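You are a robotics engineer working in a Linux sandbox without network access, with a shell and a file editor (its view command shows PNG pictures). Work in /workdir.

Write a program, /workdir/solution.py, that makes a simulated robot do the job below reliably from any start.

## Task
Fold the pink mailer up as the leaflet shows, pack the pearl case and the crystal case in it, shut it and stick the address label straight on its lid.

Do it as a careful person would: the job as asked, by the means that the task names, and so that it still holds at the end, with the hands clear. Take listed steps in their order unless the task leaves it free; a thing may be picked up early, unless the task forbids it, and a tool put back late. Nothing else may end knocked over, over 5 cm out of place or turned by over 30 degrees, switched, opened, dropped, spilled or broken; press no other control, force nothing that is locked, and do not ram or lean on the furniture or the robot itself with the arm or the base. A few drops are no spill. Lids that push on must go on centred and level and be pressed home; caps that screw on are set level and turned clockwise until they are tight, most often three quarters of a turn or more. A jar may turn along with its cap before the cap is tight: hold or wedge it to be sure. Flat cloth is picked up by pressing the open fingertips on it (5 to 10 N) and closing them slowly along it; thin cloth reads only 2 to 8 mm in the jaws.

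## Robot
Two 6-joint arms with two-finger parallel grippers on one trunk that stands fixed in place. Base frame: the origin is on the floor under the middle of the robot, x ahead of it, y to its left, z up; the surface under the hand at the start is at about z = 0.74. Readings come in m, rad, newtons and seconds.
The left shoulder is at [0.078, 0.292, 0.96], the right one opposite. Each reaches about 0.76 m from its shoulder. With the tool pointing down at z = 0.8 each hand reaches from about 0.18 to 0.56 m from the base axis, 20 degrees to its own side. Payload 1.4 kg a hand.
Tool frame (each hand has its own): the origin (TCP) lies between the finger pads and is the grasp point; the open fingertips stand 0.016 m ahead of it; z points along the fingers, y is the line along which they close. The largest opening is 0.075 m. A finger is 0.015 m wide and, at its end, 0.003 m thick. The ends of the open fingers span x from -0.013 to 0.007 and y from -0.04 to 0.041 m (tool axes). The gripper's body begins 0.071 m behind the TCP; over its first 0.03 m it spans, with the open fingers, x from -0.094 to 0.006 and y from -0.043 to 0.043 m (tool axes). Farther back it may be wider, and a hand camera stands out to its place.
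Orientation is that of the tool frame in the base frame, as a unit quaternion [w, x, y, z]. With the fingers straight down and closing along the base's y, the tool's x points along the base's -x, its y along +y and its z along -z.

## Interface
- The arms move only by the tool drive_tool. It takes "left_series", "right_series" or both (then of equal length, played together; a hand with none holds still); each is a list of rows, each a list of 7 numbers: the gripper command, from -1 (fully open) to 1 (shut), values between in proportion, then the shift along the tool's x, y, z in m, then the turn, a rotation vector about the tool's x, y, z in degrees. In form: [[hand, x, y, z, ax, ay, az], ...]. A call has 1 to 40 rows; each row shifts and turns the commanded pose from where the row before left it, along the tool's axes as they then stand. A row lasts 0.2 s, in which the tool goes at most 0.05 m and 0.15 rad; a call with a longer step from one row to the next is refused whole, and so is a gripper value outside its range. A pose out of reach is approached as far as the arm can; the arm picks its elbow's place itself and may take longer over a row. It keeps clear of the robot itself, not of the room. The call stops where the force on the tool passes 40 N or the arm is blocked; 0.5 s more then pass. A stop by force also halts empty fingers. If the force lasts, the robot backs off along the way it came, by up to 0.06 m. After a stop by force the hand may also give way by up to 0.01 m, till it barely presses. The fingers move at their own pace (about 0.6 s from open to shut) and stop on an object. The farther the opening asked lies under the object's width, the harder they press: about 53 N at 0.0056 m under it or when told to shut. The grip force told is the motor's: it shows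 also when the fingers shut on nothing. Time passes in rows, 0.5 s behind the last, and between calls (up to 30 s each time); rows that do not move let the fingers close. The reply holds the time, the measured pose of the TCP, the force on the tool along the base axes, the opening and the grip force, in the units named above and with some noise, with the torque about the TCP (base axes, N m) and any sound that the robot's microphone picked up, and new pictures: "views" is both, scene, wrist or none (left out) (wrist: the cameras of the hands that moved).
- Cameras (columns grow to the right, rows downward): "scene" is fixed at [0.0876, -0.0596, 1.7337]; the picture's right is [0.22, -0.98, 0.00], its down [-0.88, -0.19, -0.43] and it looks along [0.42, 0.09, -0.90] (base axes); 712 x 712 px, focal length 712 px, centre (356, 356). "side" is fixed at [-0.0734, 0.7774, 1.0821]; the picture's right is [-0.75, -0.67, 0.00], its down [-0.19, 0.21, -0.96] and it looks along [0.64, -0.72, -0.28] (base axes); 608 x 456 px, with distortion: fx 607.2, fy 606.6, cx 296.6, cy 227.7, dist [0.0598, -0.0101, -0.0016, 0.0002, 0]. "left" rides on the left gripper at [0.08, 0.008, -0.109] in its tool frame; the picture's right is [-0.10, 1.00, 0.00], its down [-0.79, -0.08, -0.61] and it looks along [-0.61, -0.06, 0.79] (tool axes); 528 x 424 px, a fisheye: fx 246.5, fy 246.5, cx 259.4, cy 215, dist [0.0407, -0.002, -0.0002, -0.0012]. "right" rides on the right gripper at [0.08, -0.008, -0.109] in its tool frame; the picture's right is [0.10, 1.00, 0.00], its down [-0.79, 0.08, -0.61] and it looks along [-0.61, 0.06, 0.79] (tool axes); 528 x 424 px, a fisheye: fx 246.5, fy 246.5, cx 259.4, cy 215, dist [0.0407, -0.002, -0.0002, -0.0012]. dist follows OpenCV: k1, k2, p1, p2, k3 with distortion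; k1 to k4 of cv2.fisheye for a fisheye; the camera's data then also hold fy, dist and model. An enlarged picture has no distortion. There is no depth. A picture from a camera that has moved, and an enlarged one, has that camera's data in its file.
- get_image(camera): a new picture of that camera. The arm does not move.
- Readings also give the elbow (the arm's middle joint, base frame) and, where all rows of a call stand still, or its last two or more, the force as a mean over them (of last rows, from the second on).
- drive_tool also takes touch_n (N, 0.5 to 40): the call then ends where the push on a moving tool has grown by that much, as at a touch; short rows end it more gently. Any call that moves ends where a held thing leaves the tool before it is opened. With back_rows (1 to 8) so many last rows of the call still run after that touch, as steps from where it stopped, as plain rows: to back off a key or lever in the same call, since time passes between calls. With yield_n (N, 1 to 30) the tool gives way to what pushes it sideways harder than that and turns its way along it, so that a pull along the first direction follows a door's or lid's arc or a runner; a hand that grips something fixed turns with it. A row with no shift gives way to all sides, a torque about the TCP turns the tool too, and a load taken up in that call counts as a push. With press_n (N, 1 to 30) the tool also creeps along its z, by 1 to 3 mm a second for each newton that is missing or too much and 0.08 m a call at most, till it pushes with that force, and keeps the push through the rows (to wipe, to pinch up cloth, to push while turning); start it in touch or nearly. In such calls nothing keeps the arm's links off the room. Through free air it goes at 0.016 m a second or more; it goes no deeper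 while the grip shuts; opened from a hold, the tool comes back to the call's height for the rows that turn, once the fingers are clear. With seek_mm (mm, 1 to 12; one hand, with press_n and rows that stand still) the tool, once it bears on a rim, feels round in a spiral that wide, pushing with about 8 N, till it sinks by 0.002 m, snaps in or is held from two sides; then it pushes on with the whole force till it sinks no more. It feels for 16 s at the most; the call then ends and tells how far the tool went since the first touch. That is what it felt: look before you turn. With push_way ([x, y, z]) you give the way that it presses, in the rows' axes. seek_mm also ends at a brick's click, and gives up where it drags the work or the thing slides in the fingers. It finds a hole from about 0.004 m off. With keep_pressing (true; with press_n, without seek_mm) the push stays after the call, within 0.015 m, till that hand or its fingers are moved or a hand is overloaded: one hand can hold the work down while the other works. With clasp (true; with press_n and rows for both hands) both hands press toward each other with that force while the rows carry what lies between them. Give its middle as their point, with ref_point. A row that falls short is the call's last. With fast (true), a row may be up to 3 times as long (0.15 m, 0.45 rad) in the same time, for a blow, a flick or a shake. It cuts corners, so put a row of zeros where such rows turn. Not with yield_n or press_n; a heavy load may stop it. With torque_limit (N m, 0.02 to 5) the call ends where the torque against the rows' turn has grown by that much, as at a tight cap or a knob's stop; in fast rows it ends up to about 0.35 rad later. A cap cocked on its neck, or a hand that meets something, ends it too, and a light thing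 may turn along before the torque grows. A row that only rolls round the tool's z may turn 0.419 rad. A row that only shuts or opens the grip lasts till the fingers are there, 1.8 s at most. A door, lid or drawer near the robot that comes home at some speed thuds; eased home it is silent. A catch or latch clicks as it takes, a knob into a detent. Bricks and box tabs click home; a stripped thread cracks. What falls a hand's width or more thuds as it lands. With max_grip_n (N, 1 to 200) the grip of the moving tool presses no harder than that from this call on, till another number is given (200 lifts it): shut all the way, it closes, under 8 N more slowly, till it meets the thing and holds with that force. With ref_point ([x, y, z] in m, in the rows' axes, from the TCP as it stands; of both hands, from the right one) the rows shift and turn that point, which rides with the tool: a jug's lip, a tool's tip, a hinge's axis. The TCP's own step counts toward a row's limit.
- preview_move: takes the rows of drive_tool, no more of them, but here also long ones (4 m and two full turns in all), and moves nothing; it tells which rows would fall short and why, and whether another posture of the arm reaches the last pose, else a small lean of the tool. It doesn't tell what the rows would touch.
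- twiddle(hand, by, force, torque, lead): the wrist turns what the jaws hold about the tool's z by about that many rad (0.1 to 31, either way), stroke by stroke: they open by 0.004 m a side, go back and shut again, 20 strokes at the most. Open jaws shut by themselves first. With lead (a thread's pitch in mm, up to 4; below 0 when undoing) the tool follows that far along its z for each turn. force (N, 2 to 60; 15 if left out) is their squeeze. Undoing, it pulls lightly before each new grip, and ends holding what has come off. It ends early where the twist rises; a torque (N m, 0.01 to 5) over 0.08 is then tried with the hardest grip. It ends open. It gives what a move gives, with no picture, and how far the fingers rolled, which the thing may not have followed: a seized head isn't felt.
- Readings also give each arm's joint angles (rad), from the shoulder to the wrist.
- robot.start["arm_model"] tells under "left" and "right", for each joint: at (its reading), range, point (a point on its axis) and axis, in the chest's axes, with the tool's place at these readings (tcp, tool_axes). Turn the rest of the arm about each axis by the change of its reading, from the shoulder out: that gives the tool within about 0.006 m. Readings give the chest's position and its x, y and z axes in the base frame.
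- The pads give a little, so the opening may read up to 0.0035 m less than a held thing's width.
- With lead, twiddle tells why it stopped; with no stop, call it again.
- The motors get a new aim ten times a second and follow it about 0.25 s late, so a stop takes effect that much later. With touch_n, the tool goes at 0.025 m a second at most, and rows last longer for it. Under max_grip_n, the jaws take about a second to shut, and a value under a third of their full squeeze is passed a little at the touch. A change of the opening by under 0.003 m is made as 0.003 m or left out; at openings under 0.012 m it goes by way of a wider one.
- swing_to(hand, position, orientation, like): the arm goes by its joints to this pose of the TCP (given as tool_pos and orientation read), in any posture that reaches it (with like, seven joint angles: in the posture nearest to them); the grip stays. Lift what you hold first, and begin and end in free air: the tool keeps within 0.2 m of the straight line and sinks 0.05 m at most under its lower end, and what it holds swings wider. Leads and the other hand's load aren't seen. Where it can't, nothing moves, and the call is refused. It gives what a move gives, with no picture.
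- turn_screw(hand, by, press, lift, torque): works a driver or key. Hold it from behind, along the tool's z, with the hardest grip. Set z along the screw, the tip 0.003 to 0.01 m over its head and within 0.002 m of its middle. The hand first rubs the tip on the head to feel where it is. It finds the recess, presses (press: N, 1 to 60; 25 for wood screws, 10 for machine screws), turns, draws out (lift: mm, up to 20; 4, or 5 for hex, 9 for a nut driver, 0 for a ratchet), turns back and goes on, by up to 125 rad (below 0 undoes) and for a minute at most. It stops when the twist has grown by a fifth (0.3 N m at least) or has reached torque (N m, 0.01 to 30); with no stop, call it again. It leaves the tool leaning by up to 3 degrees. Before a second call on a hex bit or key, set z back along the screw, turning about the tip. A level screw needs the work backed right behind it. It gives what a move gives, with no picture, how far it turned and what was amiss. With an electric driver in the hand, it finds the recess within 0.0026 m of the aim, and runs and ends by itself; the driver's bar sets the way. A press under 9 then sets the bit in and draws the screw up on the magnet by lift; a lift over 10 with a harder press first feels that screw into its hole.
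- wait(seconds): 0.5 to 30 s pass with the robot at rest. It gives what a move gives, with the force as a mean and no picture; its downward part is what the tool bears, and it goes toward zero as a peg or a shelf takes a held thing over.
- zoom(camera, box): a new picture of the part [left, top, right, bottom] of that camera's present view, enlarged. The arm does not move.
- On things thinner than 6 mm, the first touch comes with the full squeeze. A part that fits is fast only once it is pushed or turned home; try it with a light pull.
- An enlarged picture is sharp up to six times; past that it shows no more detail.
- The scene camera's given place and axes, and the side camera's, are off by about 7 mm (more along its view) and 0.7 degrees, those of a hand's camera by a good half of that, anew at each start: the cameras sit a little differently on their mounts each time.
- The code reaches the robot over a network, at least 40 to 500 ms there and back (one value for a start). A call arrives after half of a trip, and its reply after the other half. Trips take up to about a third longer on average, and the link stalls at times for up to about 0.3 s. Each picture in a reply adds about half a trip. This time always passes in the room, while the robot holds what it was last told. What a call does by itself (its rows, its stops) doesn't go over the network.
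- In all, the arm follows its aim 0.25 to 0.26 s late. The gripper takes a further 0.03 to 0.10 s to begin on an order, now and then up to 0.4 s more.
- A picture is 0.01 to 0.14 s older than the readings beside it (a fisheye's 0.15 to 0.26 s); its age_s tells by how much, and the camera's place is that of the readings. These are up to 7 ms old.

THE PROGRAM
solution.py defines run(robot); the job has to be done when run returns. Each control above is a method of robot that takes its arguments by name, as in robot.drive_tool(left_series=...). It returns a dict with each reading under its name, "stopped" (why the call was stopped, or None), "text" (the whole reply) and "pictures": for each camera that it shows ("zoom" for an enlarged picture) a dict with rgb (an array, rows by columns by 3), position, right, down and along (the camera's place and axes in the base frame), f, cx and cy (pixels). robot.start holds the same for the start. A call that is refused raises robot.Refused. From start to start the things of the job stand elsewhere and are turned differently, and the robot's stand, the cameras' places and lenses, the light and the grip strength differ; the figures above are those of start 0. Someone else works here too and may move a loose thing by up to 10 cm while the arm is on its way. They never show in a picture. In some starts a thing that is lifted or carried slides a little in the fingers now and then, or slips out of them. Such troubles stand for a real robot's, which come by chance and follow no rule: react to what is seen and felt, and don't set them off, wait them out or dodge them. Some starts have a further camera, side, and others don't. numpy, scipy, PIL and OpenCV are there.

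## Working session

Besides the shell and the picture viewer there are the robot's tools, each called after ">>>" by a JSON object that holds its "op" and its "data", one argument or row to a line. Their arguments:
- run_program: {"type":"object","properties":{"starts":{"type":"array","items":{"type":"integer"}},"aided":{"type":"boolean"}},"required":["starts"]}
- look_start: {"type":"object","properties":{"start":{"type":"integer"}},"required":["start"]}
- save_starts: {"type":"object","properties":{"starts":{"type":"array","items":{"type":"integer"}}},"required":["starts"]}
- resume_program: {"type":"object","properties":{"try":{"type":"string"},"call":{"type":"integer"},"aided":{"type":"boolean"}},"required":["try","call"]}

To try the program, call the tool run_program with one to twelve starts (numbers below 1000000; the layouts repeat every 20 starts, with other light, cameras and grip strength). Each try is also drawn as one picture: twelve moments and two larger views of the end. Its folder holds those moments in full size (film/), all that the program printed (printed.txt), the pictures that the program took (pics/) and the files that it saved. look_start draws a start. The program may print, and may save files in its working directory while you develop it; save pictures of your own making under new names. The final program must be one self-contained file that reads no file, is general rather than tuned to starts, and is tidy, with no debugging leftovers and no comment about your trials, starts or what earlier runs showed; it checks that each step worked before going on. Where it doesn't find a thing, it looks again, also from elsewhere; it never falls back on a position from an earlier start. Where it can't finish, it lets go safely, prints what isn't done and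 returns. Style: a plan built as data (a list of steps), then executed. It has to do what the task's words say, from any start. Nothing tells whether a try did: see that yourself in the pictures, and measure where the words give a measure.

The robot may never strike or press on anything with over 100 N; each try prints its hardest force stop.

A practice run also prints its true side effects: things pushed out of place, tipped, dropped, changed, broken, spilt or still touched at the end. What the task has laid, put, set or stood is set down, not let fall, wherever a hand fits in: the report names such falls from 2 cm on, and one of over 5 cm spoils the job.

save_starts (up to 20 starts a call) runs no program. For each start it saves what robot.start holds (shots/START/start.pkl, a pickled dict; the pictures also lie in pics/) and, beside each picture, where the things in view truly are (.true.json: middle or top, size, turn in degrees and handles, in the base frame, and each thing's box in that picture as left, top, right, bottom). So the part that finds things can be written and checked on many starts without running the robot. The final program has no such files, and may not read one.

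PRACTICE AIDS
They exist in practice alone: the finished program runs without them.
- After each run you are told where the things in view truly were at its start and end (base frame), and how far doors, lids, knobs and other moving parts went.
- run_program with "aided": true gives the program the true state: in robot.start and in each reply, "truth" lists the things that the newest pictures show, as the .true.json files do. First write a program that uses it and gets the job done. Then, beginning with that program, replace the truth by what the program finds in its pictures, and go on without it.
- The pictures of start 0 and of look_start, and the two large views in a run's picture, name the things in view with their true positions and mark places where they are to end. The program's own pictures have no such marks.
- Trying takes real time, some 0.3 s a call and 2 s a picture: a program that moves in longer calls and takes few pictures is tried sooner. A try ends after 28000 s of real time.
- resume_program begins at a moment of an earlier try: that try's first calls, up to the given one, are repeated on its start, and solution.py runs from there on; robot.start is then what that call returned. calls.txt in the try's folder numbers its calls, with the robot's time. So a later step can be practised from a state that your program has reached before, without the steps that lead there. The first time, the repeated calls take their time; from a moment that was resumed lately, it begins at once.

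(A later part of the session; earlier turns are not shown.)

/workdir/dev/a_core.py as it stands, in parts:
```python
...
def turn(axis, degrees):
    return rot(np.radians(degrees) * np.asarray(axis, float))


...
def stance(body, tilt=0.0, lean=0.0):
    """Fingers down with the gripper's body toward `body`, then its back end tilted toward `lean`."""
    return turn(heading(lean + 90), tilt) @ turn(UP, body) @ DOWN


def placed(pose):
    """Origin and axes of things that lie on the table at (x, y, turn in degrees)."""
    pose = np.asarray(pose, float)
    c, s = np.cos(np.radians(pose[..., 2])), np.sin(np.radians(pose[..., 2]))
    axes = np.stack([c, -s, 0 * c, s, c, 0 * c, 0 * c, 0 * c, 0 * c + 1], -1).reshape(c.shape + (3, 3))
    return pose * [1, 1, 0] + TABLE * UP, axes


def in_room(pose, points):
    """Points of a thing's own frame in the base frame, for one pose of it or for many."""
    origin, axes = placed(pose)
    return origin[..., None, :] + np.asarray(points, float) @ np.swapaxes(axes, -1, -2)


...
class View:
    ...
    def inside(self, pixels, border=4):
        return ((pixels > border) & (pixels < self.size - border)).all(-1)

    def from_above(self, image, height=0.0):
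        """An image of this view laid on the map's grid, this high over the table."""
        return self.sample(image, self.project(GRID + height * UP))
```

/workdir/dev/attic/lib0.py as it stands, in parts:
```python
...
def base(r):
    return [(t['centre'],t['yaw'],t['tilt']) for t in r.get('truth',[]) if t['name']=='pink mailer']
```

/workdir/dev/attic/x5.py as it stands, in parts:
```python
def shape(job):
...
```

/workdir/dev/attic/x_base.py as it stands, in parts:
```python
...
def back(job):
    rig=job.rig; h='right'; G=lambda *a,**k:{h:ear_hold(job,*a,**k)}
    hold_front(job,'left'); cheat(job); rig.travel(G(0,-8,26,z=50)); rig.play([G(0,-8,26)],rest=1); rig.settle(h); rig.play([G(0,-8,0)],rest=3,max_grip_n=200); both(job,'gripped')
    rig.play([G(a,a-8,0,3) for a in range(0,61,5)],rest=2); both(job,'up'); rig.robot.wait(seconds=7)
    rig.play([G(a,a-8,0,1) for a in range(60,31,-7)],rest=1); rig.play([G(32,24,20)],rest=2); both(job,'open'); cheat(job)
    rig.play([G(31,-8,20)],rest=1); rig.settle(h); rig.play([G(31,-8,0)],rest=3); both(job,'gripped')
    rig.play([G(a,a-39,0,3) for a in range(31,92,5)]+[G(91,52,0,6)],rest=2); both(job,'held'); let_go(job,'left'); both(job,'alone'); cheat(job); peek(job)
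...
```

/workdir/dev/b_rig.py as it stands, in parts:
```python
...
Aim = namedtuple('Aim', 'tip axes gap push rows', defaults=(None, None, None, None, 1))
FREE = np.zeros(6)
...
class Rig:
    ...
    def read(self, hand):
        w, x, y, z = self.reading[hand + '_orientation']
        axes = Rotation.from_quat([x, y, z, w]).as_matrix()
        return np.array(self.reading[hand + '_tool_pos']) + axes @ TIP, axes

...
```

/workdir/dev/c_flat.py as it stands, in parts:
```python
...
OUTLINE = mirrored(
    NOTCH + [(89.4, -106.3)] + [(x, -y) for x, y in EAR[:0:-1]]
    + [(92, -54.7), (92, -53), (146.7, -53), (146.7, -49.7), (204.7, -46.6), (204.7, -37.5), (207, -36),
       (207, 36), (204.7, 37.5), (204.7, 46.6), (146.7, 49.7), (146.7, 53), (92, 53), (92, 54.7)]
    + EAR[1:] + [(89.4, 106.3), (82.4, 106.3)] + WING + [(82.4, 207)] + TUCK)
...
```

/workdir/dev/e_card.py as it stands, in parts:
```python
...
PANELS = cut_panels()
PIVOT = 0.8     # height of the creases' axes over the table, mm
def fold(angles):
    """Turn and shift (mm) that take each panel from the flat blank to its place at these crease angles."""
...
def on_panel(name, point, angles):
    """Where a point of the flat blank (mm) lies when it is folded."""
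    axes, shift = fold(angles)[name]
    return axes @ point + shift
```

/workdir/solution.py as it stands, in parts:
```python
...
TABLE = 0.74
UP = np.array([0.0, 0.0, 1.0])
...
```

```bash
cd /workdir/dev; python3 - <<'E'
s=open('e_card.py').read()
s+='''

def cover_panels(step=9.0):
    """Points all over each panel of the flat blank (mm)."""
    covers = {}
    for name, (_, _, _, outline) in PANELS.items():
        outline = np.array(outline, np.float32)
        lines = [np.linspace(a, b, int((b - a) / step) + 2) for a, b in zip(outline.min(0), outline.max(0))]
        points = [p for p in np.stack(np.meshgrid(*lines), -1).reshape(-1, 2) if cv2.pointPolygonTest(outline, p.tolist(), True) > -0.1]
        covers[name] = np.array([(*p, PIVOT) for p in points + list(outline)])
    return covers


COVERS = cover_panels()


def card_points(angles, outline=False):
    """Points on the folded card, or only its panels' corners, in the mailer's frame (m)."""
    parts = {name: COVERS[name][-len(PANELS[name][3]):] if outline else COVERS[name] for name in PANELS}
    return np.vstack([parts[name] @ axes.T + shift for name, (axes, shift) in fold(angles).items()]) / 1000
'''
open('e_card.py','w').write(s)
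E
cat > g_room.py <<'E'


# ---------------------------------------------------------------- the room that the hands have

Block = namedtuple('Block', 'pose size foot', defaults=(0.0,))
BEAM = [Block((0.085, 0, 0), (0.17, 0.86, 0.085), 0.06), Block((0.0, 0, 0), (0.18, 0.3, 0.6))] + [
    Block((0.078, y, 0), (0.09, 0.1, 0.15), 0.14) for y in (-0.292, 0.292)]
HULL = np.array(  # balls that fill the hand: x, y, z from the fingertips' middle, radius (mm), and which finger they ride on
    [(85, 0, -134, 20, 0), (40, 0, -138, 9, 0), (-43, 0, -125, 30, 0), (-43, 0, -190, 34, 0)]
    + [(x, side * 35, z, 15, 0) for side in (-1, 1) for x, z in ((-3, -98), (-44, -98), (-84, -93))]
    + [(x, side * y, z, r, side) for side in (-1, 1) for x, y, z, r in (
        (1, 1, -4, 5), (1, 3, -24, 7), (-20, 3, -24, 6), (-2, 7, -48, 11), (-44, 7, -52, 10), (-4, 14, -76, 15), (-82, 14, -78, 16))], float)
BALLS = HULL[:, 3] / 1000
FINGERTIPS = HULL[:, 2] > -10
LEAN_BACK = 0.4     # how far things that stand on the table give way per m of height; the leaflet leans back by more


def hull(tips, axes, gaps):
    """The middles of the hand's balls."""
    local = HULL[:, :3] / 1000 + np.asarray(gaps)[..., None, None] / 2 * HULL[:, 4:] * Y
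    return tips[..., None, :] + local @ np.swapaxes(axes, -1, -2)


def from_blocks(blocks, points):
    """How far points are from the nearest of these upright blocks; negative inside."""
    least = np.full(points.shape[:-1], 1.0)
    for pose, size, foot in blocks:
        origin, axes = placed(pose)
        out = np.abs((points - origin) @ axes - (foot + size[2] / 2) * UP) - np.array(size) / 2
        least = np.minimum(least, np.linalg.norm(np.maximum(out, 0), axis=-1) + np.minimum(out.max(-1), 0))
    return least


def depth_in(mask):
    """How far each cell of the map lies inside the mask; negative outside."""
    return (distance_transform_edt(mask) - distance_transform_edt(~mask)) * CELL


def on_map(chart, points):
    return map_coordinates(chart, np.moveaxis(points[..., :2] - GRID[0, 0, :2], -1, 0) / CELL, order=1, mode='nearest')


def disc(radius):
    return cv2.getStructuringElement(cv2.MORPH_ELLIPSE, (2 * int(radius / CELL) + 1,) * 2)


class Room:
    """A map of the bare table top, and the things on it that must not be touched."""

    def __init__(self, views, mailer, feeder):
        self.feeder = feeder
        bare = np.any([view.from_above(Colours(view).wood) > 0.5 for view in views], 0).astype(np.uint8)
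        bare = cv2.morphologyEx(bare, cv2.MORPH_OPEN, disc(0.005))
        corners = (in_room(mailer, np.c_[OUTLINE, 0 * OUTLINE[:, 0]]) - GRID[0, 0])[:, 1::-1] / CELL
        blank = cv2.fillPoly(np.zeros_like(bare), [corners.round().astype(np.int32)], 1)
        _, parts = cv2.connectedComponents(bare | cv2.dilate(blank, disc(0.005)) | (from_blocks([feeder], GRID) < 0.02))
        top = cv2.morphologyEx((parts == parts[blank > 0][0]).astype(np.uint8), cv2.MORPH_CLOSE, disc(0.045)) > 0
        self.top = depth_in(top)
        self.open = depth_in(top | (GRID[..., 0] < 0.3))

    def clearance(self, points):
        """How far points are from the feeder, from the robot's body and from whatever else stands on the table."""
        return np.minimum(from_blocks(BEAM + [self.feeder], points), on_map(self.open, points) + LEAN_BACK * (points[..., 2] - TABLE))
E
cat > f_see.py <<'E'


# ---------------------------------------------------------------- colours

WOOD = np.array([0.105, 0.087])


class Colours:
    """What each pixel of a view looks like, with the camera's colour cast taken out."""

    def __init__(self, view):
        red, green, blue = np.moveaxis(cv2.GaussianBlur(view.rgb.astype(np.float32), (0, 0), 0.8), -1, 0)
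        self.light = (red + green + blue) / 3
        tint = np.stack([red - green, green - blue], -1) / (3 * self.light + 15)[..., None]
        table = (np.abs(tint - WOOD) < 0.04).all(-1) & (self.light > 40)
        if table.mean() > 0.02:
            tint -= np.median(tint[table], 0) - WOOD
        self.red, self.yellow = tint[..., 0], tint[..., 1]
        self.wood = ramp(self.red, 0.05, 0.08) * ramp(self.yellow, 0.035, 0.065) * ramp(self.light, 15, 35)


def ramp(values, low, high):
    return np.clip((values - low) / (high - low), 0, 1).astype(np.float32)
E
cat > m_moves.py <<'E'


# ---------------------------------------------------------------- moves, as data in a thing's own frame

Move = namedtuple('Move', 'verb hand aims options')
NONE = np.zeros(3)


def aim(point, axes, gap=0.0, finger=NONE, force=NONE, rows=1):
    """An aim given in mm. With `finger`, the point is for the fingertip on that side; `force` is what it pushes with."""
    offset = axes[:, 1] * np.sign(axes[:, 1] @ finger) * gap / 2000
    return Aim(np.asarray(point) / 1000 - offset, axes, gap / 1000, push(force, offset), rows)


def pointing(body, tilt=0.0, lean=0.0):
    """A stance in the mailer's frame; its directions are counted from the mailer's y, toward its left."""
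    return stance(body + 90, tilt, lean + 90)


def swing(hand, goal):
    """Through free air, round whatever is in the way."""
    return Move('swing', hand, [goal], {})


def go(hand, *aims, **options):
    """Straight from aim to aim."""
    return Move('go', hand, aims, options)


def leave(hand, *aims, **options):
    """Like go; then the hand is free and returns to its lookout."""
    return Move('leave', hand, aims, options)


def hold(seconds=7):
    """A crease takes its set while it is held."""
    return Move('hold', None, (), {'seconds': seconds})


def look(**bent):
    """Find the mailer anew; the keywords tell which creases should have changed, and to what."""
    return Move('look', None, (), {'bent': {name.replace('_', ' '): angle for name, angle in bent.items()}})


def crease(name, along):
    """A point of a flat flap's crease, the way the flap runs from there, and its length."""
    _, start, way, outline = PANELS[name]
    out = np.array([*way, 0.0])
    point = np.array([*start, 1.6]) + np.abs(np.cross(out, UP)) * along
    return point, out, ((np.array(outline) - start) @ way).max()


def rest_angle(held):
    """Where a crease springs back to after it was held at this angle."""
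    return 0.65 * (held - 12)


# ---------------------------------------------------------------- folding the tray

def flip(job, hand, name, along, body, most):
    """Lift a flat flap: one fingertip bears on the card inside the crease, the other on the flap's edge, and the hand rolls."""
    hinge, out, length = crease(name, along)
    inset, press, squeezed = 3, 12, 0.03

    def axes(angle):
        return turn(np.cross(out, UP), angle) @ pointing(body)

    def heel(beyond, height, force=NONE, rows=1):
        return aim(hinge + out * (length + beyond) + (height - 1.6) * UP, axes(-4), length + inset, out, force, rows)

    def toe(angle, gap, force, height=0, rows=1):
        return aim(hinge - out * inset + height * UP, axes(angle), gap, -out, -force * UP, rows)

    def gap():
        return np.clip(job.rig.gap(hand) * 1000, length - 8, length + inset)

    yield swing(hand, heel(3, 60))
    yield go(hand, heel(3, 4), rest=2, settle=True)
    yield go(hand, heel(3, 0, -2 * UP), heel(-2, 0, -2 * UP - 2 * out, 7), rest=1)
    hinge = hinge + out * np.clip((job.fingertip(hand) - heel(0, 0).tip) @ out * 1000, -4, 4)
    yield go(hand, toe(-1.5, length + inset, press)._replace(push=push(-press * UP)), rest=1)
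    yield go(hand, Aim(gap=squeezed), rest=4, max_grip_n=11)
    span = gap()
    yield go(hand, *[toe(a, span - inset * (1 - np.cos(np.radians(a))) - a / 30, press)._replace(gap=squeezed)
                     for a in np.linspace(2, most, most // 3)], rest=1)
    span = gap()
    yield go(hand, toe(most / 2, span, 0.6 * press)._replace(gap=squeezed), swing=0.08)
    yield leave(hand, toe(most / 2, span + 12, 0, 3, 3), toe(most / 2, span + 12, 0, 60), max_grip_n=200)


def sweep(job, hand, name, along, body, lean, last, pin_at, pin_axes, force):
    """Get under a lifted flap and lay it over while the other hand pins the base."""
    hinge, out, length = crease(name, along)
    axes = turn(np.cross(out, UP), -lean) @ pointing(body)
    first, rest, helper = np.clip(job.angles[name], 6, 90), rest_angle(last), OTHER[hand]

    def way(angle):
        return out * np.cos(np.radians(angle)) + UP * np.sin(np.radians(angle))

    def at(angle, off=0, force=0, height=0, rows=1):
        edge, face = hinge - PIVOT * UP + length * way(angle), max(angle, 101 - lean)
        depth = min(12, edge[2] - 3) if angle < 90 else 12
        return aim(edge - depth * way(face) - (2.5 + off) * way(face + 90) + height * UP, axes, 0, NONE, force * way(face + 90), rows)

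    def pin(height, force=0, rows=1):
        return aim((*pin_at, height), pin_axes, force=-force * UP, rows=rows)

    yield swing(hand, at(first, 9, 0, 50))
    yield swing(helper, pin(85))
    yield go(helper, pin(6), pin(1.6, rows=2), pin(1.6, 14), rest=1)
    yield go(hand, at(first, 9), rest=1)
    yield go(hand, at(first, 0, force, rows=3), *[at(a, 0, force) for a in (*np.arange(first + 5, last, 5), last)], rest=2)
    yield hold()
    yield go(hand, *[at(a, 2) for a in np.linspace(last, rest - 5, 7)], at(rest - 5, 8), at(rest - 5, 10, 0, 55), rest=1)
    yield leave(helper, pin(1.6), pin(90))
    yield leave(hand)


def front_grip(job, hand, gap, height=0, force=0, rows=1):
    """An aim on the raised front wall, near this hand's end of it."""
    side, wall = SIDE[hand], np.clip(job.angles['front'], 80, 92)
    axes = turn(X, 90 - wall) @ pointing(side * 90, 32, -side * 90)
    return aim(on_panel('front', (side * 42, -76.6 - height, PIVOT), {'front': wall}), axes, gap, force=-force * UP, rows=rows)


def take_front(job, hand):
    yield swing(hand, front_grip(job, hand, 32, 55))
    yield go(hand, front_grip(job, hand, 32), rest=1)
    yield go(hand, front_grip(job, hand, 0), rest=2, max_grip_n=30)
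    yield go(hand, front_grip(job, hand, 0, force=4))


def release_front(job, hand):
    yield leave(hand, Aim(push=FREE), Aim(gap=0.024, rows=3), front_grip(job, hand, 24, 70))


def round_corner(hand, corner, inward, angle, off=0, force=0, rise=0, rows=1):
    """An aim that leads a flap round its upright crease at `corner` with one finger, the other one behind its wall."""
    side, c, s = SIDE[hand], np.cos(np.radians(angle)), np.sin(np.radians(angle))
    normal = -side * s * X + c * inward
    point = corner + side * (30 * c + 6) * X + (30 * s - 4 * np.clip(3 * c, 0, 1)) * inward + rise * UP - (1 + off) * normal
    gap = min(60, (point - corner) @ inward + 1.3 + np.interp(angle, [90, 135], [14, 0])) if angle > 60 else 45
    return aim(point, pointing(side * 90, 38, -side * 90), gap, inward, force * normal, rows)


def fold_front_ear(job, hand):
    def at(*how, **more):
        return round_corner(hand, np.array([SIDE[hand] * 89.4, -54, 23]), Y, *how, **more)

    yield swing(hand, at(0, 10, rise=55))
    yield from take_front(job, OTHER[hand])
    yield go(hand, at(0, 10), rest=1)
    yield go(hand, *[at(a, 0, np.interp(a, [0, 110, 135], [0.4, 1, 0])) for a in range(0, 136, 9)], rest=1)
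    yield go(hand, at(150, rows=2), at(163, rows=2)._replace(gap=0.012), rest=2)
    yield hold()
    yield go(hand, *[at(a, 1, rows=2) for a in (150, 130, 110, 95)], at(92, 6), at(92, 6, rise=50), rest=1)
    yield from release_front(job, OTHER[hand])
    yield leave(hand)


def ear_grip(wall, lean, gap, force=0, height=0, out=0, rows=1):
    """An aim on the right back ear, by which the right hand turns the back wall; `out` swings the ear outward."""
    point = on_panel('right back ear', (110.4, 73, PIVOT), {'back': wall, 'right back ear': 90 - out})
    return aim(point + height * UP, turn(UP, out) @ pointing(0, lean, 180), gap, force=-force * UP, rows=rows)


def turn_back(first, last):
    yield swing('right', ear_grip(first, -8, 26, height=50))
    yield go('right', ear_grip(first, -8, 26), rest=1, settle=True)
    yield go('right', ear_grip(first, -8, 0), rest=3, max_grip_n=200)
    yield go('right', *[ear_grip(a, a - first - 8, 0, 3) for a in np.linspace(first, last, 13)], rest=2)


def lift_back(job):
    """The first part of the back wall's way. The left hand keeps its hold, for the lid's weight might tip the blank."""
    first = job.angles['back']
    if 'left' not in job.busy:
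        yield from take_front(job, 'left')
        yield look()
    yield from turn_back(first, 62)
    yield hold()
    yield go('right', *[ear_grip(a, a - first - 8, 0, 1) for a in np.linspace(62, 33, 5)], rest=1)
    yield leave('right', ear_grip(33, 25 - first, 20, rows=3), ear_grip(33, 25 - first, 20, height=60))


def roll_side(job, hand):
    """Raise a side wall, roll its inner wall over the ears and press the tabs home."""
    side = SIDE[hand]

    def under(outer, top, inner, along, off):
        angles = np.radians(np.cumsum([outer, top, inner]))
        ways = np.c_[np.cos(angles), np.sin(angles)]
        return (92, PIVOT) + np.array([54.6, 5.8, along]) @ ways + off * ways[2, ::-1] * (1, -1)

    def rolling(point, tilt, gap):
        axes = turn(Y, side * tilt) @ pointing(0, np.interp(tilt, [45, 62], [32, 20]), 180)
        return aim((side * point[0], 0, point[1]), axes, gap, -side * X)

    def pressing(spin, lean, tilt, gap, x, y, z, force=0):
        return aim((side * x, y, z), turn(Y, side * tilt) @ pointing(side * spin, lean, 180), gap, side * X + Y, -force * UP)

    def roll(*stations, rest=1, **options):
        return go(hand, *[rolling(*s) for s in stations], step=0.007, swing=0.07, rest=rest, **options)

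    def press(*stations, rest=1):
        return go(hand, *[pressing(*s) for s in stations], step=0.005, swing=0.06, rest=rest)

    yield swing(hand, rolling((212, 70), 45, 0))
    yield roll(((210, 7), 45, 0))
    yield roll(((196, 8), 45, 0), ((192, 22), 45, 0), ((185, 36), 45, 0), (under(22, 11, 31, 40, 2), 45, 20),
               (under(37, 17, 36, 38, 2), 45, 50), (under(55, 30, 40, 36, 1), 45, 50), ((76, 77), 45, 52))
    yield roll(((66, 62), 45, 44))
    yield roll(((64, 46), 36, 38), ((64, 38), 28, 34))
    yield roll(((70, 30), 14, 24))
    yield roll(((78, 28), 4, 15))
    yield roll(((85, 26), 0, 7), rest=3, max_grip_n=12)
    yield hold()
    yield press((0, 32, 0, 14, 92.8, 0, 26), (0, 32, 0, 14, 92.8, 0, 42))
    yield press((20, 32, 3, 20, 95, 2, 46), (40, 30, 8, 30, 96, 8, 51))
    yield press((55, 28, 14, 40, 94.5, 13, 55), (68, 28, 18, 48, 93, 18, 57))
    yield press((75, 28, 18, 50, 92, 20, 58.5, 1), (78, 28, 18, 50, 88, 20, 59.5, 3))
    yield press((76, 26, 10, 52, 89, 20, 59, 6), rest=2)
    for spin, tilt in ((76, 2), (77, -4), (79, -7)):
        yield press((spin, 19, tilt, 60, 90, 22, 59, 7), rest=2)
    for force in (11, 15, 19):
        yield press((79, 19, -7, 60, 90, 22, 58, force), rest=2)
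    yield press((79, 20, -4, 60, 88, 22, 58))
    yield leave(hand, pressing(76, 20, 0, 60, 86, 22, 90), step=0.005)


def lock_left(job):
    """Stand the back wall up and keep it there till the left side wall has caught its ear."""
    first = np.clip(job.angles['back'], 25, 85)
    lean = 91 - first - 8
    if 'left' not in job.busy:
        yield from take_front(job, 'left')
        yield look()
    yield from turn_back(first, 91)
    yield go('right', ear_grip(91, lean, 0, 6))
    yield from release_front(job, 'left')
    yield go('right', *[ear_grip(91, lean, 0, 6, out=a) for a in (9, 18, 27)], rest=1)
    yield look(back=91, right_back_ear=63)
    yield from roll_side(job, 'left')
    yield go('right', *[ear_grip(91, lean, 0, 3, out=a) for a in (18, 9, 0, -8)], rest=1)
    last = ear_grip(91, lean, 16, out=-8, rows=3)
    yield leave('right', last, Aim(last.tip - 0.07 * last.axes[:, 2] + 0.03 * UP))


def on_ridge(height, force=0, rows=1):
    """An aim for the left hand on the locked left wall, where it pins the tray."""
    return aim((-89.3 - 0.7 * max(height - 62, 0), 0, height), turn(Y, -35) @ pointing(0), force=-force * UP, rows=rows)


def lock_right(job):
    def pin(height, force=0, rows=1):
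        return aim((-91.5, 0, height), turn(Y, -28) @ pointing(-90, 8, 180), force=-force * UP, rows=rows)

    yield swing('left', pin(85))
    yield go('left', pin(61), pin(57.5, rows=2), pin(57.5, 7), rest=1)
    yield from roll_side(job, 'right')
    yield leave('left', pin(57.5), pin(140))


# ---------------------------------------------------------------- folding the lid and shutting it

def fold_wing(job, hand, tight=23):
    side, helper = SIDE[hand], OTHER[hand]
    axes = pointing(-side * 90, 38, side * 90)

    def lid(gap, back, rows=1):
        return aim(np.array([-side * 45, 53.4, 128]) - back * axes[:, 2], axes, gap, rows=rows)

    def at(*how, **more):
        return round_corner(hand, np.array([side * 82.4, 53.4, 122]), -Y, *how, **more)

    yield swing(helper, lid(36, 105))
    yield go(helper, lid(36, 0), rest=1, settle=True)
    yield go(helper, lid(0, 0), rest=2, max_grip_n=30)
    yield swing(hand, at(0, 10, rise=50))
    yield go(hand, at(0, 10), rest=1)
    yield go(hand, *[at(a, 0, np.interp(a, [0, 110, 135], [0.3, 1.5, 0])) for a in range(0, 136, 9)], rest=1)
    yield go(hand, aim((side * 40, 54.2, 122), at(0).axes, tight, Y, rows=4), rest=2)
    yield hold()
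    yield leave(hand, *[at(a, 1, rows=2) for a in (135, 120, 105, 92, 82)], at(78, 6), at(78, 6, rise=45))
    yield leave(helper, lid(30, 0, 3), lid(30, 105))


def pin_ridge():
    yield swing('left', on_ridge(100))
    yield go('left', on_ridge(62), rest=1, settle=True)
    yield go('left', on_ridge(57.5, rows=2), on_ridge(57.5, 18), rest=1)


def fold_tuck(job):
    """Pinch the tuck flap down to its crease and turn it while the lid leans back."""
    def at(lid, tuck, gap, along=9, aside=0, rows=1):
        point = on_panel('tuck', (25 + aside, 207.3 + along, PIVOT), {'back': 89.4, 'lid': lid, 'tuck': tuck})
        return aim(point, turn(X, lid + tuck) @ pointing(90, 20, -90), gap, rows=rows)

    lid, tuck = job.angles['lid'], job.angles['tuck']
    yield from pin_ridge()
    yield swing('right', at(lid, tuck, 36, 20, 95))
    yield go('right', at(lid, tuck, 36, 20), at(lid, tuck, 36), rest=1, settle=True)
    yield go('right', at(lid, tuck, 0), rest=2, max_grip_n=40)
    yield go('right', *[at(*stage) for stage in np.linspace((lid, tuck, 0, 9), (-30, 106, 0, 5), 18)], rest=1)
    yield hold()
    yield leave('right', *[at(*stage) for stage in np.linspace((-30, 106, 0, 5), (-9, 58, 0, 5), 6)],
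                at(-9, 58, 24, 5, rows=3), at(-9, 58, 24, 40, 20), at(-9, 58, 24, 45, 100))
    yield leave('left', on_ridge(57.5), on_ridge(120))


def shut(job):
    """Bring the lid down with the far fingertip while the near one curls the tuck flap in behind the front wall."""
    def on(panel, along, lid, tuck=0):
        return on_panel(panel, (25, PANELS[panel][1][1] + along, 0), {'back': 91, 'lid': lid, 'tuck': tuck})

    def spanning(lid, along, near, force=NONE, rows=1):
        far = on('lid', along, lid)
        span = far - near
        bearing = 110 * np.radians(0.5 * lid + 10) * (lid > 0) / along * turn(X, lid) @ -Y
        axes = turn(X, np.degrees(np.arctan2(span[2], span[1]))) @ pointing(90, 10, -90)
        return aim((far + near) / 2 + UP, axes, min(np.linalg.norm(span), 75), rows=rows)._replace(
            push=push(bearing, span / 2000) + push(force, -span / 2000))

    def both(lid, tuck, along, out):
        return spanning(lid, along, on('tuck', out, lid, tuck), 87 * np.radians(max(tuck - 62, 0)) / out * turn(X, lid + tuck) @ -Y)

    def one(lid, along, lean=0, gap=75, rows=1):
        return spanning(lid, along, on('lid', along, lid) - gap * (turn(X, lean) @ Y), rows=rows)

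    def slowly(*aims, step=0.004):
        return go('right', *aims, step=step, rest=2)

    begin, end = one(min(job.angles['lid'], 0) - 8, 85), one(90, 80)
    yield from pin_ridge()
    yield swing('right', begin._replace(tip=begin.tip + (0.11, 0, 0.035)))
    yield slowly(begin._replace(tip=begin.tip + 0.035 * UP), begin, step=0.03)
    yield slowly(*[one(a, np.interp(a, [-15, 45], [80, 72]), np.interp(a, [0, 45], [0, -18])) for a in range(-15, 46, 5)], step=0.01)
    yield slowly(one(45, 72, -18, 54, 3), both(45, 62, 70, 35), step=0.006)
    yield slowly(*[both(*stage) for stage in np.linspace((45, 62, 70, 35), (47, 120, 67, 33), 11)[1:]], step=0.006)
    yield slowly(both(60, 117, 67, 31))
    yield slowly(both(66, 115, 67, 30))
    yield slowly(both(75, 112, 67, 28))
    yield slowly(one(76, 68, 25, 36), one(76, 68, 8, 36))
    yield slowly(one(77, 70, 5, 50), one(78, 76, 3, 72))
    yield slowly(one(85, 80), end)
    for force in (3, 6):
        yield slowly(end._replace(push=push(-force * UP, 0.0375 * Y)))
    yield leave('right', end._replace(push=FREE), Aim(end.tip + 0.07 * UP), step=0.01)
    yield leave('left', on_ridge(57.5), on_ridge(120))
E
```

```text
(no output)
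```

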